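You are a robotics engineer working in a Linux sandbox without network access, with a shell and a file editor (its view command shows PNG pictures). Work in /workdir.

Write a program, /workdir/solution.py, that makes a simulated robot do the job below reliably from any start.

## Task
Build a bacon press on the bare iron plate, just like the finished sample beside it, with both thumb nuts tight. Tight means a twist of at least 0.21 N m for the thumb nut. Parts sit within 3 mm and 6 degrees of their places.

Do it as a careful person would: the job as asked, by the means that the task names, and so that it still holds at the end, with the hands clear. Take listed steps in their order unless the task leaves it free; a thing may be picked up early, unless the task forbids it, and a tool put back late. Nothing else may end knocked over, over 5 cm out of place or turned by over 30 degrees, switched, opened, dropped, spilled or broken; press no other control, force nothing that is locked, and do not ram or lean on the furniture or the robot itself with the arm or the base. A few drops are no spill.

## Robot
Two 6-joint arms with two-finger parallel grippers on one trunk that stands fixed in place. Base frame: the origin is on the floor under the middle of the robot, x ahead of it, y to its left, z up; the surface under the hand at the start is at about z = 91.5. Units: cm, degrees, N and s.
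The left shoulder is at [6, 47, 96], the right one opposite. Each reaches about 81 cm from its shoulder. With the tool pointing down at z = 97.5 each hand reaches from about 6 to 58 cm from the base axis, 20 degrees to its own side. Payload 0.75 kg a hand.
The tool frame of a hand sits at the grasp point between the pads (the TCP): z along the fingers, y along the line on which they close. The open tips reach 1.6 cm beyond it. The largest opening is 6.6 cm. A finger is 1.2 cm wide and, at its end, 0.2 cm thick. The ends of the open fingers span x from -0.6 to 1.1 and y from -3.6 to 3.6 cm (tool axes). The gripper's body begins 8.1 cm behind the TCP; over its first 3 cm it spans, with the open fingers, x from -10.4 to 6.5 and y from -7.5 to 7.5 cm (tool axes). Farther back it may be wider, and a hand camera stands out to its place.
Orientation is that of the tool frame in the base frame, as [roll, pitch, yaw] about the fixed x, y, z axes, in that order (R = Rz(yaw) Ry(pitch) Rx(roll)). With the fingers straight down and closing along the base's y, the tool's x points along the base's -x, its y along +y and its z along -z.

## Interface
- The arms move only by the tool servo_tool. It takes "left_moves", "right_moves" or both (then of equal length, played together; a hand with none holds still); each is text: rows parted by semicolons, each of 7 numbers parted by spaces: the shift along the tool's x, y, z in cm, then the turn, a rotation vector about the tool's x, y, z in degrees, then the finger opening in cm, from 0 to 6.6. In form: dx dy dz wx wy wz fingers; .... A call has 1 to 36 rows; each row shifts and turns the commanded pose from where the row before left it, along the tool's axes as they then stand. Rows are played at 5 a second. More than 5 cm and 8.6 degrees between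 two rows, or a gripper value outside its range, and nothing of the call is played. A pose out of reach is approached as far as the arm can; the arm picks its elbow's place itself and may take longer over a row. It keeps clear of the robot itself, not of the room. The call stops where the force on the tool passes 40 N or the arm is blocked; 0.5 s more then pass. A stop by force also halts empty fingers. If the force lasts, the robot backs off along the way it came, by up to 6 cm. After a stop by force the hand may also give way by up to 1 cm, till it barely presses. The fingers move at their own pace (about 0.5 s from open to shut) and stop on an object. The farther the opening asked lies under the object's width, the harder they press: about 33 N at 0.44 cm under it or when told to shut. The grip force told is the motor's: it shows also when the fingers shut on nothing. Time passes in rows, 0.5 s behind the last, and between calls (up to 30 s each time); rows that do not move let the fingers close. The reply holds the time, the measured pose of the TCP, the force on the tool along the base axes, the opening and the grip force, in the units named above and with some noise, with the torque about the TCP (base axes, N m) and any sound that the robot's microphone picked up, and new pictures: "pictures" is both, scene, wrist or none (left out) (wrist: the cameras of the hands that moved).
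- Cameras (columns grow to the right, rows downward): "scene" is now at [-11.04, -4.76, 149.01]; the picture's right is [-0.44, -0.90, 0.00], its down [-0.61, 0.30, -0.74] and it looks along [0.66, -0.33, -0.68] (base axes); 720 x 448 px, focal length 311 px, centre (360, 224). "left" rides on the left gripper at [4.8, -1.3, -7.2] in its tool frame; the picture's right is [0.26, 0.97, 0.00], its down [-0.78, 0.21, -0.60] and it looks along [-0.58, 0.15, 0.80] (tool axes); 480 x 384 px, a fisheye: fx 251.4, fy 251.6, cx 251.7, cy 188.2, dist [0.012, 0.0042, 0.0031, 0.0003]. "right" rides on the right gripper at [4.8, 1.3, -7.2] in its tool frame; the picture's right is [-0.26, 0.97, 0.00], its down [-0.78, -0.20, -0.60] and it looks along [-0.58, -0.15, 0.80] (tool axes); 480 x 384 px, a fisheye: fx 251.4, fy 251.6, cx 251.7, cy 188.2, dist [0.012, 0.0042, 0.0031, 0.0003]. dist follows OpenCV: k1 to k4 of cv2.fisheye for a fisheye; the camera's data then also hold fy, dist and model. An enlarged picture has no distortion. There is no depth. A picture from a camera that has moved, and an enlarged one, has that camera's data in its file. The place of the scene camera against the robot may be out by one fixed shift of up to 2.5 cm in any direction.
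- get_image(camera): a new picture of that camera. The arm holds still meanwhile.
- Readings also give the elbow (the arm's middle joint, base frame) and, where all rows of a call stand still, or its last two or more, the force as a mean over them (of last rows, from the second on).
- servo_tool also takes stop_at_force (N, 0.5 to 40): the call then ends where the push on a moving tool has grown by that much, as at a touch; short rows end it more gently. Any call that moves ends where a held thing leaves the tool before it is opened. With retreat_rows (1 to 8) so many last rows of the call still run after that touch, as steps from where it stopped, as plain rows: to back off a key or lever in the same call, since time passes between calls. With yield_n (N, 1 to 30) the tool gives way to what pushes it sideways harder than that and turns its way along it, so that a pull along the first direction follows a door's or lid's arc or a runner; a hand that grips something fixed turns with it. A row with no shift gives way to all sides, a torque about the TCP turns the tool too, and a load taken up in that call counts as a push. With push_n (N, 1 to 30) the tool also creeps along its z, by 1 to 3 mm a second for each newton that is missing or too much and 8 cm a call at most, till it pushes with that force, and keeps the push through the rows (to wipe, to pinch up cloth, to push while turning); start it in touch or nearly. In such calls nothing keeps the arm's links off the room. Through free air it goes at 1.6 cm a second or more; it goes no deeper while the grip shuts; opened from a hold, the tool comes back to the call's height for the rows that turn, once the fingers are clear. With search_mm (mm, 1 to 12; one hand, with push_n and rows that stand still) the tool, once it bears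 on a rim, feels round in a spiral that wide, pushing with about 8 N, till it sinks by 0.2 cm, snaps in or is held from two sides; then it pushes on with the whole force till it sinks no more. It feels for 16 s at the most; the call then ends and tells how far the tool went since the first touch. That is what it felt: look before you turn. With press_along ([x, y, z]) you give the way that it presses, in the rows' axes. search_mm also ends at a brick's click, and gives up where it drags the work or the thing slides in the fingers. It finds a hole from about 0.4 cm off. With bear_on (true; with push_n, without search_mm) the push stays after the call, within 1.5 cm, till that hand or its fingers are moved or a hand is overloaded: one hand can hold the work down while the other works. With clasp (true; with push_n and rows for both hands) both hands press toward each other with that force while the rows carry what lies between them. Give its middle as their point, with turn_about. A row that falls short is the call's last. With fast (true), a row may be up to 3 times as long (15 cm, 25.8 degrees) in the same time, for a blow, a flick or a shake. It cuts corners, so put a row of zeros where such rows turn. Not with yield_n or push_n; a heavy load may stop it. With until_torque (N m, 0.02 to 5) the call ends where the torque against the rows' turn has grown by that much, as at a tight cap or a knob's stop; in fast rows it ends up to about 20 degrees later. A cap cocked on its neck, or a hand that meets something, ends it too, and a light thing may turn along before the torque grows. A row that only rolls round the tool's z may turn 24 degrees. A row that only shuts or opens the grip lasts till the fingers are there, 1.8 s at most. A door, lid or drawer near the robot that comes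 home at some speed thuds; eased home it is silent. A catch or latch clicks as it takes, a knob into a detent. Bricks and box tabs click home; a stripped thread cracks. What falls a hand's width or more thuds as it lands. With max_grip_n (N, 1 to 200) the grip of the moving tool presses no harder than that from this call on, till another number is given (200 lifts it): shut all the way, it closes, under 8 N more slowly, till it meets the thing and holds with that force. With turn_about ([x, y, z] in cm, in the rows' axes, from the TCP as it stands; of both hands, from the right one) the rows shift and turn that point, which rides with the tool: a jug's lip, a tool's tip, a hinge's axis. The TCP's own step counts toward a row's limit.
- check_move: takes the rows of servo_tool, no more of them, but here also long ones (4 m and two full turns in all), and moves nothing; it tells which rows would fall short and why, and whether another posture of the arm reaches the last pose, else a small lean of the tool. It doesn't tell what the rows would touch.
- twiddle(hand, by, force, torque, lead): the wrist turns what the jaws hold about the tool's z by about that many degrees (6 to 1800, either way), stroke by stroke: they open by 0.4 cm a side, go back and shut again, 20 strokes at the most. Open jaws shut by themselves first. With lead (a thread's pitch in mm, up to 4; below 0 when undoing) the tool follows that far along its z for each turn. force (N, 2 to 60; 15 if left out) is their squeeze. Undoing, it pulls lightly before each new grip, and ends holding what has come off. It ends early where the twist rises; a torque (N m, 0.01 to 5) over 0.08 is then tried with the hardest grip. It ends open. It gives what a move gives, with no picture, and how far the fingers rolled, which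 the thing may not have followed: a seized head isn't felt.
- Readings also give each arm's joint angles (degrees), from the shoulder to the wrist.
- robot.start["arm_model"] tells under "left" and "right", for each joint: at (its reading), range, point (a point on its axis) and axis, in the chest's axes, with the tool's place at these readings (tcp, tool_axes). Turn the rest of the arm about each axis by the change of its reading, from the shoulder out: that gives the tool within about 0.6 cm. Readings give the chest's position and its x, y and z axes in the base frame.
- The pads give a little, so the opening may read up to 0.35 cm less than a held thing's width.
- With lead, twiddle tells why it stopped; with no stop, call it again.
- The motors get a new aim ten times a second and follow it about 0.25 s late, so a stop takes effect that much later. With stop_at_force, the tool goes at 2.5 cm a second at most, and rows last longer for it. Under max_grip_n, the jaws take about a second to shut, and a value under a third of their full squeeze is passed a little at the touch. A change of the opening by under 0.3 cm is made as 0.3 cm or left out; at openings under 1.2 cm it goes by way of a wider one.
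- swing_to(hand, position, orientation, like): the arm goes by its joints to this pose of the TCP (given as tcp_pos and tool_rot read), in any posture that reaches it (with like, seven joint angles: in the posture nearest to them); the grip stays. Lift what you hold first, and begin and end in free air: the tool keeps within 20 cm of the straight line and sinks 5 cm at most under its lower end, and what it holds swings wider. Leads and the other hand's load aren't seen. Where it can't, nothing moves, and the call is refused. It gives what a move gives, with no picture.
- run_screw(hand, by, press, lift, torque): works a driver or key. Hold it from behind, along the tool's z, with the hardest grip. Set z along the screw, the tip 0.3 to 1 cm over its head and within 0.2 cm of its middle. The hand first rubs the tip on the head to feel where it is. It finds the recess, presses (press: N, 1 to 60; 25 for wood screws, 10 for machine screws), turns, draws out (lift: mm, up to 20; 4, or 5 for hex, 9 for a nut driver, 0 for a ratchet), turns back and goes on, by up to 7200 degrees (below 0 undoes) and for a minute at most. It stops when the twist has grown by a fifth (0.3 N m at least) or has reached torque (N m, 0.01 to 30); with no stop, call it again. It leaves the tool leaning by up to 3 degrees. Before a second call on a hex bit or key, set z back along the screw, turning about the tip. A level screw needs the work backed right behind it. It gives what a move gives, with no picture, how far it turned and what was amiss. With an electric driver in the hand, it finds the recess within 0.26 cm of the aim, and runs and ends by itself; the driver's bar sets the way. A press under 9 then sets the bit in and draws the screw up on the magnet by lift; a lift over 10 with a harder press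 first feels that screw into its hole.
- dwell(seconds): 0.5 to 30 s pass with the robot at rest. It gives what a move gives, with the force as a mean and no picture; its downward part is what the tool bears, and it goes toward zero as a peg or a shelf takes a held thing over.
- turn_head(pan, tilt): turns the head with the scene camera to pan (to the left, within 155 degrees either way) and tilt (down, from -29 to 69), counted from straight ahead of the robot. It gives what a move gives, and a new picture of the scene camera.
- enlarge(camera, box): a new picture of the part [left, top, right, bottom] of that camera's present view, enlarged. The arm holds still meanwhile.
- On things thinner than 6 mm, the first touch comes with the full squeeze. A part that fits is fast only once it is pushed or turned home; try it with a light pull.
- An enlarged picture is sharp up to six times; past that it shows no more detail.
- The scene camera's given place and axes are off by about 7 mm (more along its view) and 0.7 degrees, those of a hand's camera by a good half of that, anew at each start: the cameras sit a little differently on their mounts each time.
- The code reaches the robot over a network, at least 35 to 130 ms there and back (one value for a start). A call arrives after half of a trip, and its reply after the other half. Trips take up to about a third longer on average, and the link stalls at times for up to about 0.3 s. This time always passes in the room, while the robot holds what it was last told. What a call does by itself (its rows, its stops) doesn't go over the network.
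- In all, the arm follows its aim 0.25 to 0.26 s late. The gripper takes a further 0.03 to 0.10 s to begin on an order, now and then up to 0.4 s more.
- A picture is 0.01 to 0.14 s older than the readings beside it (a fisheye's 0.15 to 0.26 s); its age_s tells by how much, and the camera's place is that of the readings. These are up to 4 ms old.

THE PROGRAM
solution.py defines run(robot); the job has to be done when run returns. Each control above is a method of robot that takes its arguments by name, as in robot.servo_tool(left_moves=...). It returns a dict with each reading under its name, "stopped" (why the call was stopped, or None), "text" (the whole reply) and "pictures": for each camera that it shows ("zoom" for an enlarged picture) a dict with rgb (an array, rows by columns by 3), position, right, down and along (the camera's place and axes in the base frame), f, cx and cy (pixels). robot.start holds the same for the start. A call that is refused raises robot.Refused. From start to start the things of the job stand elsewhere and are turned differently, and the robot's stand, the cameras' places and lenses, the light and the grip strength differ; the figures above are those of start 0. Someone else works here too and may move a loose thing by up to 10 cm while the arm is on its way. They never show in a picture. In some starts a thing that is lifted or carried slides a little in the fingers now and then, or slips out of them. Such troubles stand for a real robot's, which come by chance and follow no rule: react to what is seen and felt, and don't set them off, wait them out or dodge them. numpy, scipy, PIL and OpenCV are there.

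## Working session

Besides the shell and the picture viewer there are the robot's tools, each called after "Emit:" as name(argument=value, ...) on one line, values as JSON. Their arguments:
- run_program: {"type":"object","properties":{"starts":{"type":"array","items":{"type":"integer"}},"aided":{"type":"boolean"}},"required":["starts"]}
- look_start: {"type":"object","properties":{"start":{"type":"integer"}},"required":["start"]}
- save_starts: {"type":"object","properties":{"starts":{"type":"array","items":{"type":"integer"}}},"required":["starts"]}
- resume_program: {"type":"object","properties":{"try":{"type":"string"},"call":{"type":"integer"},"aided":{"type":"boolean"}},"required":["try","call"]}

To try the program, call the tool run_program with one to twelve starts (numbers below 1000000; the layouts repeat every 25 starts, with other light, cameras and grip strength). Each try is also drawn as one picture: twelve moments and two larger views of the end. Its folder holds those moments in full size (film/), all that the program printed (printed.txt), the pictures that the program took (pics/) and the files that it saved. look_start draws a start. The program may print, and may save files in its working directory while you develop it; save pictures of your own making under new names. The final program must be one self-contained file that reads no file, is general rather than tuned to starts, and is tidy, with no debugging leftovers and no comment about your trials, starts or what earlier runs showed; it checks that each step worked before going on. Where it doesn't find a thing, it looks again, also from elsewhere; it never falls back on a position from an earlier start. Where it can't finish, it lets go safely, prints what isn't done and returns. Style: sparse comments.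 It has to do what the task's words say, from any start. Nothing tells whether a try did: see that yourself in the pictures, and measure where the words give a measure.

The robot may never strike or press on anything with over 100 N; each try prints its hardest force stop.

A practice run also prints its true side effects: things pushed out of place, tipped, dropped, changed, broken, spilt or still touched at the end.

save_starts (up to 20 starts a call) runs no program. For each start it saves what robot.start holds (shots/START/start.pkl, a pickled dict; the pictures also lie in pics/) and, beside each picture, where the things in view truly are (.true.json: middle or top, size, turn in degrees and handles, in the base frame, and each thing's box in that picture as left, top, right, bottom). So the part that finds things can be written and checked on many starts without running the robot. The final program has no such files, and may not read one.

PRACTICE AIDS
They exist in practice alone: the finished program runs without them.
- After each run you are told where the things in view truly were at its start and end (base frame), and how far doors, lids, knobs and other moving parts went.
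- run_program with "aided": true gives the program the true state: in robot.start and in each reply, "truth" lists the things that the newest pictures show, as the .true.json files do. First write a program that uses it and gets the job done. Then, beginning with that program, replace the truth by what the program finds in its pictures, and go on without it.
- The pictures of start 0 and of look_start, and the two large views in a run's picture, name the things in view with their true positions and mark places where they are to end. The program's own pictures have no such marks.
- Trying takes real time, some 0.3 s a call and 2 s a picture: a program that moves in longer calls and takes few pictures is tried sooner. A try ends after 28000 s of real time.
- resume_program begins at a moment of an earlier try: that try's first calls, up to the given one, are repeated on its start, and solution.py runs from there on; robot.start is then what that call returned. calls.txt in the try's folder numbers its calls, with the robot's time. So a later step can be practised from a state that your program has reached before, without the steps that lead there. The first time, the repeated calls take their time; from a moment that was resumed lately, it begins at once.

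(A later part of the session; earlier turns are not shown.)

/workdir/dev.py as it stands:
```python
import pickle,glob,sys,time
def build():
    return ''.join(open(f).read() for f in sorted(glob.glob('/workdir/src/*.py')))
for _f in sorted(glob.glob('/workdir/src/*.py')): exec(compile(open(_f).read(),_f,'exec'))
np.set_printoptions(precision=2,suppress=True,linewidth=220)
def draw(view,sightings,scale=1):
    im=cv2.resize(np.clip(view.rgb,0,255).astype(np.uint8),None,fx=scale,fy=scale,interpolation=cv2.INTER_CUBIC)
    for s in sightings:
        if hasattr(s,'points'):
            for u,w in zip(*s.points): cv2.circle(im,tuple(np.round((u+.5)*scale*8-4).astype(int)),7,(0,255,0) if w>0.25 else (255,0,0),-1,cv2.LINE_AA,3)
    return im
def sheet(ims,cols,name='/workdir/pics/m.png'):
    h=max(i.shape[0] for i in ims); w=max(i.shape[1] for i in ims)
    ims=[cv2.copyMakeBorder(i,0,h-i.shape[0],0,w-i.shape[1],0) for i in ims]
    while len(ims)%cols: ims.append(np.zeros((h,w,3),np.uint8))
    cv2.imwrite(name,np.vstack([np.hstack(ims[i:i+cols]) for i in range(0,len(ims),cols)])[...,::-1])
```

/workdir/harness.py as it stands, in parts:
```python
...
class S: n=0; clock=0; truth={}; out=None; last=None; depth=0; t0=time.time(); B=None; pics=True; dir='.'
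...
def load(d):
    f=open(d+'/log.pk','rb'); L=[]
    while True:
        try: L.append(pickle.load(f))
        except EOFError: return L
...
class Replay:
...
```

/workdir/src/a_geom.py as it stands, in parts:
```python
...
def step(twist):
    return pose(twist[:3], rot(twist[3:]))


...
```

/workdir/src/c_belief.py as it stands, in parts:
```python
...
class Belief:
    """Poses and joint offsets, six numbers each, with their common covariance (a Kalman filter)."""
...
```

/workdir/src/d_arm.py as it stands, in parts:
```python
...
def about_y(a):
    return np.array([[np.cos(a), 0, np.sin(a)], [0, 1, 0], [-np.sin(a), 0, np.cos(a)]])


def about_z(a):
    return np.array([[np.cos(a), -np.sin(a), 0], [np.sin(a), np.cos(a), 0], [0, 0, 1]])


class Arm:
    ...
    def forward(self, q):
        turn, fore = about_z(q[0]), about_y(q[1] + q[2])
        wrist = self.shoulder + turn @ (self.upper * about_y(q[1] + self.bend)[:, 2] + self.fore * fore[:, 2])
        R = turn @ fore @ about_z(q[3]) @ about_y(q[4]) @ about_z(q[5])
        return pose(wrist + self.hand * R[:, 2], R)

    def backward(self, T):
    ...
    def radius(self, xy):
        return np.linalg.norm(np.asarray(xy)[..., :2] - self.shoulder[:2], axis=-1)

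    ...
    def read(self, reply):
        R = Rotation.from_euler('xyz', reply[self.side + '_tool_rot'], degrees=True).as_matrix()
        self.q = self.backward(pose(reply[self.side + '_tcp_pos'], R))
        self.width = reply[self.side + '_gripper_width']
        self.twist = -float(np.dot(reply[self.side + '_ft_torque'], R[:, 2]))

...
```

```bash
cd /workdir && cat > t7.py <<'E'
from harness import *
import glob
rows=[]
for d in sorted(glob.glob('runs/01[34]_*')):
    for n,name,k,r in load(d):
        if name!='servo_tool': continue
        side='left' if 'left_moves' in k else 'right'
        q=r[side+'_joint angles']; F=np.linalg.norm(r[side+'_force'])
        rows.append((q[3],F,4.9<r[side+'_gripper_width']<5.3 and r[side+'_grasp_force']>10,bool(r['stopped'])))
        if r['stopped']: print(d,n,side,q,r[side+'_force'],r['stopped'][:80])
A=np.array(rows,float)
for lo in range(30,130,8):
    for w in (0,1):
        m=(A[:,0]>=lo)&(A[:,0]<lo+8)&(A[:,2]==w)
        if m.any(): print(lo,'weight' if w else 'light',m.sum(),np.sort(A[m,1])[::-1][:6].round(0))
E
python t7.py; grep -n -B12 -A6 STOPPED runs/014_start15/dev.txt | head -60 | cut -c1-200
```

```text
runs/014_start15 63 right [46.0, 47.7, 0.0, 42.2, 30.6, 65.2, -46.7] [3.6, 3.2, -0.3] stopped in row 5 (right hand): the force on the tool passed its limit at 40 N (t
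runs/014_start15 64 right [46.0, 47.7, 0.0, 43.5, 29.8, 67.0, -45.9] [-0.6, -2.1, -1.4] stopped in row 4 (right hand): the force on the tool passed its limit at 40 N (t
runs/014_start15 65 right [46.0, 47.6, 0.0, 45.0, 29.3, 68.0, -45.5] [-5.5, -5.7, -4.0] stopped in row 3 (right hand): the force on the tool passed its limit at 40 N (t
runs/014_start15 66 right [46.0, 46.7, 0.0, 45.8, 28.7, 72.1, -43.7] [0.3, 1.6, -2.9] stopped in row 6 (right hand): the force on the tool passed its limit at 40 N (t
runs/014_start15 67 right [45.9, 45.7, 0.0, 45.5, 27.3, 78.9, -40.4] [5.3, 4.4, -1.0] stopped in row 7 (right hand): the force on the tool passed its limit at 40 N (t
runs/014_start15 68 right [45.9, 45.2, 0.0, 45.1, 26.6, 84.5, -37.9] [4.3, 4.3, 0.0] stopped in row 6 (right hand): the force on the tool passed its limit at 40 N (t
runs/014_start21 78 right [43.7, 43.6, 0.0, 46.6, 30.6, 65.0, -48.3] [3.0, 2.7, 0.9] stopped in row 6 (right hand): the force on the tool passed its limit at 40 N (t
runs/014_start21 79 right [43.8, 43.7, 0.0, 42.3, 28.1, 73.9, -43.0] [4.1, 2.2, 0.0] stopped in row 8 (right hand): the arm was blocked; the commanded pose is now th
runs/014_start21 80 right [43.8, 43.6, 0.0, 43.2, 26.9, 78.4, -40.4] [5.3, 4.9, -1.2] stopped in row 6 (right hand): the force on the tool passed its limit at 40 N (t
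runs/014_start21 81 right [43.8, 43.5, 0.0, 43.8, 26.3, 83.4, -38.3] [5.6, 5.1, 0.5] stopped in row 6 (right hand): the force on the tool passed its limit at 40 N (t
runs/014_start21 82 right [43.8, 43.5, 0.0, 42.9, 25.5, 89.3, -35.5] [5.2, 5.2, -0.2] stopped in row 6 (right hand): the force on the tool passed its limit at 40 N (t
30 light 2 [16.  7.]
38 light 10 [28. 27. 27. 19. 14. 13.]
38 weight 12 [35.  9.  8.  7.  7.  7.]
46 light 5 [27. 24. 21. 16.  9.]
46 weight 6 [34. 29. 28. 22. 14.  4.]
54 light 37 [24. 24. 24. 24. 24. 24.]
54 weight 5 [27. 27. 26. 23. 16.]
62 light 37 [22. 22. 22. 22. 21. 21.]
62 weight 2 [15.  6.]
70 light 43 [21. 20. 20. 19. 18. 18.]
70 weight 7 [21. 20. 20. 15. 14.  7.]
78 light 88 [18. 18. 18. 18. 17. 17.]
78 weight 2 [12. 11.]
86 light 30 [16. 15. 15. 14. 12. 12.]
86 weight 1 [2.]
94 light 25 [19. 19. 19. 14. 12.  9.]
94 weight 1 [15.]
102 light 77 [16. 15. 15. 15. 15. 15.]
102 weight 13 [15. 15. 10.  7.  7.  6.]
110 light 1 [11.]
110 weight 2 [13.  2.]
74-  54  75.6 plan_mount weight[45.1  8.1] -> None 0.0s
75-  54  75.6 plan_relay weight[45.1  8.1] -> (13.29,(4.33,right,1.54,0.79,-0.00),T[ 54.  -48.   91.5],0.79) 0.5s
76-  54  75.6 take weight[45.1  8.1] (4.33,right,1.54,0.79,-0.00)
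77-  55  84.1  go r 23 [44.84  5.17 95.7 ] miss [-0.18  0.07 -0.22] [ 0.3  0.1  0.1 -0.6 -0.   0.3] F [4. 3. 6.] w 6.59
78-  56  84.1  see weight OK 0.76 0.97 sd [0.38 0.54 0.38] d [-0.09  0.03 -0.17] [ 0.1  0.2 -0.2] true [44.9  7.7 92.1] err [0.19 0.34 0.  ] yaw 0.3 tilt 0/0.0
79-  57  85.7  go r 2 [45.27  6.83 94.06] miss [ 0.21 -0.   -0.09] [ 0.   0.3 -0.6 -0.8  0.1  0.4] F [-17. -17.  -2.] w 6.59
80-  58  85.7  see weight OK 0.66 0.95 sd [0.13 0.08 0.1 ] d [-0.02 -0.02  0.05] [-0.  0.  0.] true [44.9  7.7 92.1] err [0.2  0.34 0.  ] yaw 0.3 tilt 0/0.0
81-  59  87.1  go r 2 [45.12  7.46 93.45] miss [ 0.03 -0.01 -0.06] [ 0.1  0.1 -0.2 -0.6  0.   0.4] F [-15. -15.  -1.] w 6.59
82-  60  88.6  grip 0.0 w 5.18 25.6 moved [-0.01  0.05  0.01]
83-  61  90.1  go r 4 [44.99  7.21 94.96] miss [-0.12 -0.3  -1.51] [-0.   0.9  0.4 -0.6  0.6  0.2] F [ -1.  -2. -14.] w 5.18
84-  62  90.1  see weight OK 0.63 0.80 sd [0.18 0.15 0.34] d [-0.12  0.01 -0.05] [ 0.4 -0.4  0.3] true [44.8  7.4 93.6] err [0.21 0.4  0.02] yaw 0.6 tilt 2/1.9
85-  62  90.1 put_down right T[ 54.  -48.   91.5] 0.79
86:  63  91.9  STOPPED stopped in row 5 (right hand): the force on the tool passed its limit at 40 N (the readings are from after the stop); the commanded pose is now the measured one
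87-  63  91.9  go r 40 [44.2   6.23 96.26] miss [-9.48 54.53  0.26] [ 62.8  35.  -62.4 -21.8  14.   44. ] F [ 4.  3. -0.] w 5.18
88-  63  91.9 PRINT Setback: the right arm stopped: stopped in row 5 (right hand): the force on the tool passed its limit at 40 N (the readings are from after the stop); the commanded pose is now the 
89-  63  91.9 recover
90:  64  93.1  STOPPED stopped in row 4 (right hand): the force on the tool passed its limit at 40 N (the readings are from after the stop); the commanded pose is now the measured one
91-  64  93.1  go r 8 [43.61  5.51 95.06] miss [  1.82   1.81 -11.64] [ 0.   8.9  5.1  1.4 -9.4 -5.5] F [-1. -2. -1.] w 5.18
92-  64  93.1 PRINT Setback: the right arm stopped: stopped in row 4 (right hand): the force on the tool passed its limit at 40 N (the readings are from after the stop); the commanded pose is now the 
93-  64  93.1 recover
94:  65  94.3  STOPPED stopped in row 3 (right hand): the force on the tool passed its limit at 40 N (the readings are from after the stop); the commanded pose is now the measured one
95-  65  94.3  go r 9 [43.13  4.84 93.97] miss [  2.28   2.24 -12.73] [ -0.   10.3   4.9   1.6 -11.2  -6.5] F [-6. -6. -4.] w 5.18
96-  65  94.3 PRINT Setback: the right arm stopped: stopped in row 3 (right hand): the force on the tool passed its limit at 40 N (the readings are from after the stop); the commanded pose is now the 
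97-  65  94.3 recover
98:  66  95.8  STOPPED stopped in row 6 (right hand): the force on the tool passed its limit at 40 N (the readings are from after the stop); the commanded pose is now the measured one
99-  66  95.8  go r 9 [42.03  3.76 94.03] miss [  1.66   1.82 -12.67] [-0.   9.5  6.2  1.5 -9.9 -6. ] F [ 0.  2. -3.] w 5.18
100-  66  95.8 PRINT Setback: the right arm stopped: stopped in row 6 (right hand): the force on the tool passed its limit at 40 N (the readings are from after the stop); the commanded pose is now the
101-  66  95.8 recover
102:  67  97.7  STOPPED stopped in row 7 (right hand): the force on the tool passed its limit at 40 N (the readings are from after the stop); the commanded pose is now the measured one
103-  67  97.7  go r 9 [40.65  2.07 94.62] miss [  1.37   1.21 -12.08] [-0.   8.8  6.2  0.1 -7.7 -4.2] F [ 5.  4. -1.] w 5.18
104-  67  97.7 PRINT Setback: the right arm stopped: stopped in row 7 (right hand): the force on the tool passed its limit at 40 N (the readings are from after the stop); the commanded pose is now the
105-  67  97.7 recover
106:  68  99.4  STOPPED stopped in row 6 (right hand): the force on the tool passed its limit at 40 N (the readings are from after the stop); the commanded pose is now the measured one
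107-  68  99.4  go r 9 [39.47  0.7  94.92] miss [  1.59   1.52 -11.78] [-0.   8.9  6.  -0.1 -8.5 -4.6] F [4. 4. 0.] w 5.18
108-  68  99.4 PRINT Setback: the right arm stopped: stopped in row 6 (right hand): the force on the tool passed its limit at 40 N (the readings are from after the stop); the commanded pose is now the
109-  68  99.4 Traceback (most recent call last):
110-  File "/workdir/harness.py", line 116, in main
111-    try: body(B) if body else B.work()
112-                              ~~~~~~^^
```

```bash
cd /workdir && cat t5.py; cat > t8.py <<'E'
# raw joint leads at the end of each move, from logs (order reconstructed from rows)
from harness import *
import glob
S.out=open('/dev/null','w')
def leads(d):
    L=load(d); robot=Replay(d); B=Belief(); arms={s:Arm(robot,s,B) for s in ('left','right')}
    cmd={s:a.forward(a.q) for s,a in arms.items()}; out=[]
    for n,name,k,r in L:
        if name!='servo_tool': continue
        side='left' if 'left_moves' in k else 'right'; a=arms[side]; q0=a.q; a.read(r); o0=a.backward(cmd[side])
        for row in k[side+'_moves'].split(';'):
            v=np.array(row.split(),float); cmd[side]=cmd[side]@step(np.r_[v[:3],v[3:6]*DEG])
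        if r['stopped']: cmd[side]=a.forward(a.q); continue
        w=4.9<a.width<5.3 and r[side+'_grasp_force']>10
        T=a.forward(a.q); el=a.shoulder+about_z(a.q[0])@(a.upper*about_y(a.q[1]+a.bend)[:,2])
        out.append((n,side,w,a.radius(T[:3,3]),np.linalg.norm((T[:3,3]-el)[:2]),(a.backward(cmd[side])-a.q)/DEG,(a.q-q0)/DEG))
    return out
for d in ['runs/014_start0','runs/014_start15','runs/014_start21']:
    for n,side,w,r,e,lead,mv in leads(d):
        if w: print(d[-7:],n,side[0],'r %.0f e %.0f'%(r,e),lead,'moved',mv.round(1),'sh/r %.3f'%(lead[1]/r))
E
python t8.py
```

```text
from harness import *
import harness
rec=[]
f0=Arm.follow
def follow(self,path,*a,**k):
    q0=self.q.copy(); r=f0(self,path,*a,**k); P=np.array([q0]+list(path)); d=np.diff(P,axis=0); way=[]
    for j in range(6):
        m=d[np.abs(d[:,j])>0.03*DEG,j]
        if not len(m): way.append(0); continue
        i=len(m)-1
        while i>0 and np.sign(m[i-1])==np.sign(m[-1]): i-=1
        way.append(m[i:].sum()/DEG)
    rec.append((S.n,self.side,self.q/DEG,(self.order-self.q)/DEG,np.array(way),d[-1]/DEG,self.radius(self.locate()[:3,3]))); return r
Arm.follow=follow
def body(B):
    S.out=open('/dev/null','w'); S.pics=False
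    while True: B.turn()
for d in sys.argv[1:]:
    S.n=0
    try: offline(d,body=body)
    except BaseException as e: print(repr(e))
    for j in (1,2):
      print('joint',j)
      for r in sorted(rec,key=lambda r:(r[4][j]>0,r[6])): print('%3d %s r %4.1f q %6.1f run %6.1f last %5.1f lead %5.2f'%(r[0],r[1][0],r[6],r[2][j],r[4][j],r[5][j],r[3][j]))
    rec.clear()
_start0 97 l r 57 e 37 [-0.43  0.14  0.43 -0.59 -0.3   0.39] moved [-0.  -0.1  0.2 -0.1 -0.3  0.2] sh/r 0.003
_start0 98 l r 56 e 37 [-0.11 -3.56 -1.03 -0.71  0.11  0.25] moved [-0.3 -0.5 -2.5  2.1  4.3 -2.6] sh/r -0.063
_start0 100 l r 63 e 38 [ 0.05 -0.8  -0.57 -0.89 -0.21 -0.19] moved [ -9.6  18.9 -33.1   2.9  13.2  -7.1] sh/r -0.013
_start0 102 l r 63 e 38 [ 0.18 -4.1   0.23 -0.87 -0.83  0.12] moved [ 0.6 -0.2  2.4 -0.6 -2.5  0.6] sh/r -0.065
_start0 103 l r 64 e 38 [-0.21 -3.29 -0.56 -1.01 -0.07 -0.07] moved [-0.1 -1.   2.1 -0.1 -2.1  0.6] sh/r -0.052
_start0 119 r r 54 e 33 [-0.05  0.2   0.31  0.17 -0.67 -0.14] moved [-0.  -0.   0.1 -0.1 -0.1 -0. ] sh/r 0.004
_start0 120 r r 54 e 33 [-0.1  -2.96 -0.96  0.37 -0.08 -0.18] moved [ 0.   0.  -3.8 -1.   5.2  1.8] sh/r -0.055
_start0 122 r r 38 e 31 [ 0.36  0.01 -0.23 -1.34 -0.24  1.16] moved [-58.6 -30.9  42.  -22.8  -9.4 104.2] sh/r 0.000
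_start0 123 r r 38 e 30 [ 0.28 -0.08 -0.09 -1.09 -0.34  0.49] moved [ 0.1  0.7  3.2 -0.5 -3.7  1.6] sh/r -0.002
_start0 125 r r 38 e 30 [ 0.41 -0.16 -0.07 -1.09 -0.38  0.86] moved [ 0.1  1.2  2.2 -1.1 -3.6  0.8] sh/r -0.004
_start0 126 r r 38 e 30 [ 0.42 -0.02  0.17 -1.26 -0.38  1.07] moved [ 0.1  0.2  0.4 -0.3 -1.1  0.4] sh/r -0.000
_start0 140 r r 38 e 28 [-0.03  0.4   0.12 -0.57 -0.23  0.17] moved [-0.  -0.   0.1  0.1 -0.1 -0. ] sh/r 0.011
_start0 141 r r 38 e 28 [ 0.16 -2.44 -0.94 -0.57 -0.08  0.36] moved [-0.2 -1.  -3.2  0.   5.7 -0.2] sh/r -0.065
_start0 143 r r 48 e 29 [ 0.08 -3.09  0.27 -0.15 -0.5   0.35] moved [  47.1   17.6  -44.4    0.1   25.7 -104.9] sh/r -0.065
_start0 147 r r 48 e 29 [ 0.01  0.25 -1.79  0.03  0.79  0.27] moved [ 0.1  0.6 -3.6 -0.2  2.9  0.1] sh/r 0.005
_start0 148 r r 24 e 27 [ 0.53 -1.4  -0.07 -0.42  0.04  0.58] moved [-27.6 -43.5  30.6   0.3  13.   58.4] sh/r -0.059
_start0 153 r r 36 e 28 [ 0.22 -0.29 -0.04 -0.68 -0.27  0.76] moved [-20.1  21.9  21.5  -1.5 -42.9  68.7] sh/r -0.008
_start0 155 r r 36 e 27 [ 0.14 -0.07 -0.04 -0.64 -0.36  0.68] moved [-0.2  0.8  2.8  0.8 -4.2 -0.1] sh/r -0.002
_start0 156 r r 36 e 27 [ 0.23  0.08  0.18 -1.01 -0.66  0.86] moved [-0.1  0.4  0.5  0.  -0.9 -0.2] sh/r 0.002
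_start0 170 r r 36 e 27 [ 0.19  0.26  0.02 -0.81 -0.24  0.85] moved [ 0.   0.  -0.  -0.   0.1  0. ] sh/r 0.007
_start0 171 r r 36 e 28 [ 0.26 -2.45 -0.71 -0.78 -0.28  0.93] moved [-0.1 -1.2 -3.4 -0.   6.  -0.1] sh/r -0.069
_start0 173 r r 47 e 29 [ 0.27 -2.98  0.12 -0.17 -0.34  0.32] moved [  48.5   21.1  -49.    -0.1   26.7 -125.9] sh/r -0.063
_start0 177 r r 48 e 29 [ 0.23  0.15 -1.59 -0.14  0.79  0.16] moved [ 0.   0.9 -4.  -0.   3.   0.2] sh/r 0.003
_start0 178 r r 24 e 27 [ 1.03 -1.25 -0.17 -0.45  0.14  1.37] moved [-28.  -44.1  31.    0.3  12.5  57.1] sh/r -0.053
_start0 183 r r 36 e 28 [ 0.28 -0.08  0.09 -0.62 -0.36  0.68] moved [-19.9  21.6  21.8  -1.  -43.2  69.6] sh/r -0.002
_start0 185 r r 36 e 27 [ 0.38 -0.03  0.03 -0.68 -0.44  0.91] moved [-0.4  1.3  3.   0.8 -4.4 -0.9] sh/r -0.001
_start0 186 r r 36 e 27 [ 0.34  0.2   0.1  -0.93 -0.51  0.95] moved [ 0.   0.3  0.6 -0.1 -1.2  0.3] sh/r 0.006
_start0 201 r r 36 e 27 [ 0.33  0.31 -0.48 -0.77  0.13  0.94] moved [ 0.  0. -0.  0. -0.  0.] sh/r 0.009
_start0 202 r r 36 e 28 [ 0.4  -2.88 -0.46 -0.74  0.01  1.04] moved [-0.1 -0.6 -3.6 -0.   5.6 -0.1] sh/r -0.081
_start0 204 r r 47 e 29 [ 0.26 -2.74 -0.39 -0.18 -0.23  0.19] moved [  48.5   20.   -48.    -0.1   26.8 -125.5] sh/r -0.058
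_start0 207 r r 43 e 30 [ 0.26 -2.6  -0.18 -0.06 -0.15  0.21] moved [  3.7 -10.6  15.8  -0.3  -6.2   3.9] sh/r -0.060
_start0 209 r r 43 e 30 [-0.01 -2.39 -0.38  0.07 -0.04  0.3 ] moved [-0.  -0.3  1.2  0.  -1.  -0.6] sh/r -0.056
_start0 210 r r 43 e 30 [ 0.19 -2.31 -0.21 -0.07 -0.27  0.51] moved [-0.2 -0.1  0.8  0.1 -0.7  0.1] sh/r -0.054
_start0 211 r r 43 e 30 [ 0.34 -2.23 -0.47 -0.1   0.1   0.42] moved [ 0.  -0.1  0.4  0.  -0.6 -0.2] sh/r -0.052
_start0 212 r r 43 e 30 [ 0.11 -0.3  -0.15  0.15 -0.15  0.18] moved [-0.1  0.4  1.5 -0.1 -1.4  0.4] sh/r -0.007
_start0 213 r r 43 e 29 [ 0.12  0.06 -0.06  0.03 -0.32  0.55] moved [ -0.    2.2  13.4   0.1 -15.9  -0.5] sh/r 0.001
start15 60 r r 67 e 41 [ 0.08 -0.29  0.3   0.83 -0.55 -0.47] moved [ 0.   0.1 -0.1  0.1 -0.   0. ] sh/r -0.004
start15 61 r r 67 e 41 [ 0.11 -4.08 -0.28  0.77 -0.54 -0.13] moved [-0.  -0.  -3.6 -2.8  4.6  3.8] sh/r -0.061
start21 75 r r 65 e 41 [-0.14 -0.29  0.34  0.61 -0.69 -0.19] moved [-0.   0.1 -0.2  0.1  0.1 -0.3] sh/r -0.004
start21 76 r r 65 e 40 [-0.2  -4.19 -1.09  0.94 -0.06  0.12] moved [ 0.1  0.1 -2.3 -3.4  3.9  3.8] sh/r -0.064
```

```bash
cd /workdir && grep -h -i -o "stopped in row.\{0,260\}" runs/*/printed.txt runs/*/calls.txt 2>/dev/null | sed 's/row [0-9]*/row N/' | sort | uniq -c | sort -rn | head -20; ls runs/01[01]_start0; tail -30 runs/011_start0/printed.txt | cut -c1-250
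```

```text
     10 stopped in row N (right hand): the force on the tool passed its limit at 40 N (the readings are from after the stop); the commanded pose is now the measured one.
      1 stopped in row N (right hand): the arm was blocked; the commanded pose is now the measured one.
runs/010_start0:
calls.txt
film
film.png
log.pkl
pics
printed.txt
solution.py

runs/011_start0:
calls.txt
film
film.png
log.pkl
pics
printed.txt
solution.py
dn 27.7 [ 41.48 -21.9  107.05] e [ 0.3  -0.54  0.68 -0.12 -0.4   0.07] tau [-0.41 -1.53 -3.04 -0.14 -1.39  0.01] None
dn 28.4 [ 41.43 -21.91 106.59] e [ 0.25 -0.63  0.51 -0.04 -0.44  0.03] tau [ 0.24 -0.9  -2.69  0.16 -1.46  0.01] None
dn 29.2 [ 41.48 -21.89 106.35] e [ 0.33 -0.6   0.6  -0.12 -0.36  0.1 ] tau [-0.24 -1.42 -3.13 -0.06 -1.49  0.01] None
dn 30.0 [ 41.47 -21.83 105.95] e [ 0.27 -0.72  0.58 -0.13 -0.31  0.05] tau [-0.05 -1.18 -3.04  0.04 -1.58  0.01] None
dn 30.8 [ 41.42 -21.78 105.73] e [ 0.2  -0.71  0.71 -0.13 -0.46 -0.03] tau [-0.37 -1.18 -3.2  -0.11 -1.73 -0.01] None
dn 31.6 [ 41.4  -21.77 105.3 ] e [ 0.15 -0.83  0.63 -0.04 -0.47  0.03] tau [-0.46 -1.28 -3.42 -0.16 -1.77 -0.02] None
dn 32.4 [ 41.39 -21.75 104.86] e [ 0.14 -0.82  0.35 -0.05 -0.19 -0.07] tau [-0.17 -1.38 -3.6   0.01 -1.88  0.06] None
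dn 33.1 [ 41.37 -21.69 104.65] e [ 0.08 -0.87  0.6  -0.05 -0.39 -0.04] tau [-0.34 -1.08 -3.54 -0.1  -2.    0.  ] None
dn 33.9 [ 41.37 -21.7  104.24] e [ 0.1  -0.91  0.45 -0.05 -0.3  -0.01] tau [-0.63 -1.47 -3.56 -0.23 -1.79 -0.03] None
dn 34.7 [ 41.39 -21.68 104.07] e [ 0.16 -0.92  0.71 -0.15 -0.44 -0.06] tau [-0.41 -1.22 -3.2  -0.13 -1.65  0.  ] None
y  35.5 [ 41.33 -21.65 103.96] e [ 0.16 -0.82  0.35 -0.05 -0.19  0.06] tau [-0.55 -0.75 -2.76 -0.25 -1.55 -0.03] None
y  36.3 [ 41.27 -21.58 103.97] e [ 0.18 -0.79  0.31 -0.05 -0.19  0.07] tau [-0.23 -0.45 -2.05 -0.09 -1.31 -0.02] None
y  37.0 [ 41.18 -21.49 103.96] e [ 0.15 -0.8   0.3  -0.05 -0.27  0.14] tau [-0.34 -0.81 -2.8  -0.1  -1.54  0.  ] None
y  37.8 [ 41.14 -21.42 103.95] e [ 0.17 -0.8   0.28 -0.06 -0.24  0.16] tau [-0.03 -0.72 -3.14  0.04 -1.85 -0.02] None
y  38.6 [ 41.1  -21.36 103.94] e [ 0.21 -0.79  0.23 -0.06 -0.21  0.2 ] tau [-0.63 -1.09 -3.28 -0.2  -1.75 -0.04] None
y  39.4 [ 41.01 -21.21 103.92] e [ 0.11 -0.8   0.2  -0.06 -0.16  0.11] tau [-0.41  0.55  0.21 -0.23 -0.15 -0.01] None
y  40.2 [ 40.93 -21.16 103.94] e [ 0.13 -0.7   0.09 -0.06 -0.15  0.13] tau [-0.21 -0.09 -1.17 -0.08 -0.71 -0.01] None
y  41.0 [ 40.89 -21.08 103.94] e [ 0.15 -0.72  0.1  -0.06 -0.15  0.14] tau [-0.51  0.08 -0.74 -0.21 -0.45 -0.01] None
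y  41.8 [ 40.83 -21.   103.94] e [ 0.15 -0.69  0.06 -0.07 -0.13  0.14] tau [-0.18 -0.57 -1.19 -0.06 -0.46 -0.03] None
y  42.5 [ 40.83 -20.99 103.94] e [ 0.26 -0.61 -0.07 -0.06  0.01  0.27] tau [-0.03  0.84  1.36 -0.08  0.54 -0.05] None
y  43.3 [ 40.73 -20.86 103.95] e [ 0.18 -0.58 -0.1  -0.06  0.02  0.08] tau [-0.44  1.16  1.42 -0.19  0.57 -0.01] None
y  44.1 [ 40.67 -20.76 103.94] e [ 0.17 -0.57 -0.15 -0.06  0.05  0.07] tau [-0.55 -0.02 -0.79 -0.2  -0.47  0.01] None
sf 44.9 [ 40.64 -20.79 104.06] e [ 0.15 -0.55 -0.52 -0.07  0.31  0.07] tau [-0.16  2.07  3.26 -0.17  1.18 -0.04] None
sf 45.7 [ 40.59 -20.75 104.35] e [ 0.07 -0.49 -0.63 -0.07  0.36 -0.02] tau [-0.11  2.04  3.37 -0.19  1.29 -0.03] None
sf 46.4 [ 40.58 -20.76 104.78] e [ 0.06 -0.47 -0.4  -0.07  0.12 -0.04] tau [ 0.4   1.87  3.73  0.12  1.74 -0.02] None
sf 47.2 [ 40.6  -20.75 105.05] e [ 0.04 -0.43 -0.52 -0.06  0.29 -0.04] tau [-0.29  2.6   4.12 -0.26  1.62 -0.02] None
sf 48.0 [ 40.61 -20.74 105.47] e [ 0.02 -0.39 -0.37 -0.05  0.2  -0.07] tau [-0.12  1.71  3.68 -0.15  1.81 -0.01] None
sf 48.8 [ 40.57 -20.76 105.68] e [-0.   -0.42 -0.47 -0.07  0.14  0.  ] tau [ 0.05  1.96  3.73 -0.11  1.69 -0.  ] None
sf 49.6 [ 40.57 -20.73 106.07] e [-0.06 -0.31 -0.47 -0.05  0.23 -0.05] tau [ 0.12  2.02  3.95 -0.09  1.86 -0.03] None
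sf 50.4 [ 40.53 -20.78 106.31] e [-0.05 -0.16 -0.82 -0.05  0.42 -0.04] tau [ 0.21  2.02  3.86 -0.02  1.75 -0.02] None
```

```bash
cd /workdir && cat runs/010_start0/printed.txt | cut -c1-200 | tail -70; cat lib2.py | head -80
```

```text
    [([47.5, -32.3, 92.5], -88.0, 0), ([33.8, -9.4, 92.2], -110.0, 0), ([43.1, -19.5, 102.4], -92.0, 0), ([43.6, -14.8, 96.9], -96.0, 0)]
54.1 [ 43.5  -19.53 103.49] [35.37 21.29 65.5   2.24 93.56  4.87] F [17.9 11.9  6.7] T [-0.24, 0.34, 0.02] w 2.73 33.6 None None 2.0
    [([47.5, -32.3, 92.5], -88.0, 0), ([33.8, -9.4, 92.2], -110.0, 0), ([43.1, -19.5, 102.4], -92.0, 0), ([43.6, -14.8, 96.9], -96.0, 0)]
55.0 [ 43.5  -19.53 103.48] [35.38 21.05 65.89  2.21 93.12  4.86] F [18.1 11.3  7.6] T [-0.2, 0.31, 0.05] w 2.73 33.0 None None 1.8
    [([47.5, -32.3, 92.5], -88.0, 0), ([33.8, -9.4, 92.2], -110.0, 0), ([43.1, -19.5, 102.4], -92.0, 0), ([43.6, -14.8, 96.9], -96.0, 0)]
57.0 [ 43.34 -19.76 103.44] [ 35.23  20.72  66.48   2.27  93.18 169.3 ] F [ 3.9  1.4 -0.6] T [0.11, -0.1, 0.03] w 2.73 33.6 None None 4.9
    [([47.5, -32.3, 92.5], -88.0, 0), ([33.8, -9.4, 92.2], -110.0, 0), ([43.3, -19.4, 102.4], 103.0, 0), ([43.7, -14.8, 96.9], -95.0, 0)]
57.9 [ 43.31 -19.76 103.45] [ 35.26  20.73  66.45   2.25  93.29 169.73] F [ -9.9  -7.9 -16.4] T [0.23, -0.29, 0.01] w 2.73 33.4 None None 1.8
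    [([47.5, -32.3, 92.5], -88.0, 0), ([33.8, -9.4, 92.2], -110.0, 0), ([43.3, -19.4, 102.4], 103.0, 0), ([43.7, -14.8, 96.9], -95.0, 0)]
59.2 [ 43.3  -19.69 103.53] [ 35.28  20.67  66.39   2.39  93.22 169.76] F [-2.9 -2.8 -6.4] T [0.04, -0.2, -0.03] w 4.03 0.1 None None 2.1
62.6 [ 43.31 -19.64 103.77] [  35.33   20.57   66.08    2.36   93.36 -159.16] F [-2.2 -0.9 -5.3] T [0.08, -0.11, -0.01] w 4.03 0.0 None None 5.4
63.5 [ 43.32 -19.65 103.79] [  35.31   20.6    66.      2.36   93.45 -159.88] F [-4.3 -3.4 -3.7] T [0.11, -0.28, -0.04] w 2.73 33.6 None None 2.2
66.9 [ 43.35 -19.74 103.72] [ 35.26  20.56  66.2    2.23  93.32 169.14] F [3.8 2.  0.5] T [-0.28, -0.12, 0.01] w 2.71 33.5 None None 8.2
    [([47.5, -32.3, 92.5], -88.0, 0), ([33.8, -9.4, 92.2], -110.0, 0), ([43.2, -19.5, 102.3], 132.0, 0), ([43.7, -14.8, 96.9], -95.0, 0)]
68.0 [ 43.35 -19.72 103.73] [ 35.28  20.56  66.17   2.23  93.32 169.86] F [ 2.1  1.4 -0.1] T [-0.18, 0.2, 0.06] w 4.0 0.1 None None 1.5
71.4 [ 43.37 -19.59 103.78] [  35.34   20.51   66.16    2.35   93.04 -159.46] F [8.9 7.5 4.2] T [-0.21, 0.24, 0.06] w 4.0 0.1 None None 4.9
72.4 [ 43.43 -19.61 103.78] [  35.35   20.49   66.19    2.19   92.9  -159.97] F [ 6.6  3.6 -0.3] T [0.01, 0.12, 0.02] w 2.71 32.8 None None 1.9
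75.7 [ 43.41 -19.59 103.7 ] [ 35.33  20.47  66.38   2.32  92.73 169.39] F [5.8 4.1 1.1] T [-0.15, 0.0, 0.01] w 2.68 33.0 None None 7.3
    [([47.5, -32.3, 92.5], -88.0, 0), ([33.8, -9.4, 92.2], -110.0, 0), ([43.2, -19.5, 102.2], 159.0, 0), ([43.7, -14.8, 96.9], -95.0, 0)]
76.8 [ 43.42 -19.61 103.71] [ 35.31  20.43  66.41   2.31  92.7  170.16] F [6.4 4.  1.8] T [0.05, 0.09, 0.02] w 3.98 0.1 None None 1.2
80.2 [ 43.37 -19.59 103.73] [  35.32   20.39   66.44    2.41   92.75 -159.29] F [4.2 3.8 0.4] T [-0.04, 0.08, -0.03] w 3.98 0.1 None None 3.7
81.2 [ 43.38 -19.6  103.74] [  35.36   20.37   66.44    2.28   92.73 -159.97] F [2.1 2.3 1.1] T [-0.05, 0.12, 0.04] w 2.68 32.9 None None 2.0
84.6 [ 43.39 -19.6  103.69] [ 35.38  20.41  66.48   2.22  92.67 169.23] F [12.3  9.   8. ] T [-0.39, 0.06, -0.01] w 2.66 32.7 None None 7.6
    [([47.5, -32.3, 92.5], -88.0, 0), ([33.8, -9.4, 92.2], -110.0, 0), ([43.2, -19.5, 102.1], -172.0, 0), ([43.6, -14.8, 96.9], -96.0, 0)]
85.6 [ 43.38 -19.6  103.69] [ 35.34  20.38  66.53   2.31  92.64 170.  ] F [9.3 7.  4.6] T [-0.13, 0.29, 0.04] w 3.96 0.0 None None 1.5
89.0 [ 43.39 -19.55 103.66] [  35.32   20.38   66.59    2.47   92.48 -159.5 ] F [6.3 5.  1.1] T [-0.05, 0.05, -0.01] w 3.96 0.1 None None 3.6
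90.0 [ 43.4  -19.59 103.65] [  35.29   20.28   66.77    2.44   92.33 -159.84] F [9.9 6.4 5.2] T [-0.05, 0.37, 0.05] w 2.66 32.7 None None 2.6
93.6 [ 43.35 -19.6  103.62] [ 35.41  20.31  66.76   2.22  92.47 169.65] F [-2.9 -3.1 -0.4] T [-0.04, -0.34, 0.04] w 2.66 33.1 None None 8.2
    [([47.5, -32.3, 92.5], -88.0, 0), ([33.8, -9.4, 92.2], -110.0, 0), ([43.1, -19.5, 102.0], -143.0, 0), ([43.6, -14.8, 96.9], -96.0, 0)]
94.6 [ 43.33 -19.58 103.64] [ 35.4   20.31  66.73   2.32  92.51 169.85] F [-6.4 -4.  -5.3] T [0.11, -0.32, -0.01] w 3.96 0.0 None None 1.4
98.1 [ 43.41 -19.6  103.61] [  35.32   20.23   66.92    2.3    92.16 -159.62] F [5.8 4.2 2.2] T [0.0, 0.03, 0.0] w 3.96 0.0 None None 5.2
99.1 [ 43.41 -19.61 103.61] [  35.3    20.3    66.81    2.34   92.31 -159.94] F [2.7 3.1 0.1] T [-0.05, -0.17, -0.03] w 2.66 33.5 None None 1.9
102.5 [ 43.32 -19.61 103.51] [ 35.38  20.25  67.06   2.32  92.26 169.31] F [-1.9 -1.3 -0.4] T [-0.13, -0.05, 0.05] w 2.66 33.0 None None 7.9
    [([47.5, -32.3, 92.5], -88.0, 0), ([33.8, -9.4, 92.2], -110.0, 0), ([43.1, -19.5, 101.9], -114.0, 0), ([43.6, -14.8, 96.9], -96.0, 0)]
from dev import *
from lib1 import Arm as Arm1, Log, R0, zoom, things, S0, down
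np.set_printoptions(precision=2,suppress=True,linewidth=220)
def see(A,kind,W,h,sig=(.4,.4,.1,.005,.005,.02),shape=None,at=None):
    r=A.look(W[:3,3]+[0,0,1] if at is None else at,h); R,c=A.cam(); C=pose(c,R); v=View(r['pictures']['zoom'],A.side)
    s=Sighting(v,shape or SHAPES[kind],inv(C)@W,np.diag(np.array(sig)**2)); W2=C@s.T
    print('see',kind,W2[:3,3],between(W,W2)[3:]/DEG,'score %.2f'%s.score); 
    cv2.imwrite('see%03d.png'%len(A.robot.log),draw(v,[s])[...,::-1]); tr(r,kind); return W2
def tr(r,*names):
    for n in names: print('   truth',[(t['name'],t['centre'],t['yaw'],t['tilt']) for t in things(r,n)])
def pick(A,kind,xy,yaw,tip,h=50,opening=4.5,lean=0,oy=0):
    R=facing(yaw,lean); W=flat(xy,oy); off=lambda W,z:W[:3,3]+[0,0,z]-R@[0.25,0,1.6]
    A.go(np.r_[A.p[:2],max(A.p[2],106)]); A.go(np.r_[off(W,0)[:2],106],R,grip=opening); A.go(off(W,SHAPES[kind].height+1.5),R)
    W=see(A,kind,W,h); W=flat(W[:3,3],yaw_of(W))
    if not SHAPES[kind].round: R=facing(yaw+wrap(yaw_of(W)-yaw,np.pi),lean)
    A.go(off(W,tip+.3),R,step=1.5); A.fine(off(W,tip),R,tol=0.12,n=2); G=inv(pose(A.p,A.R))@W; A.hand(0); 
    G[1,3]=0
    A.go(A.p+[0,0,3]); W=see(A,kind,pose(A.p,A.R)@G,h,sig=(.15,.15,.15,.02,.02,.02))
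    G2=inv(pose(A.p,A.R))@W; print('in hand',G[:3,3],G2[:3,3],between(G,G2)[3:]/DEG)
    return G2
```

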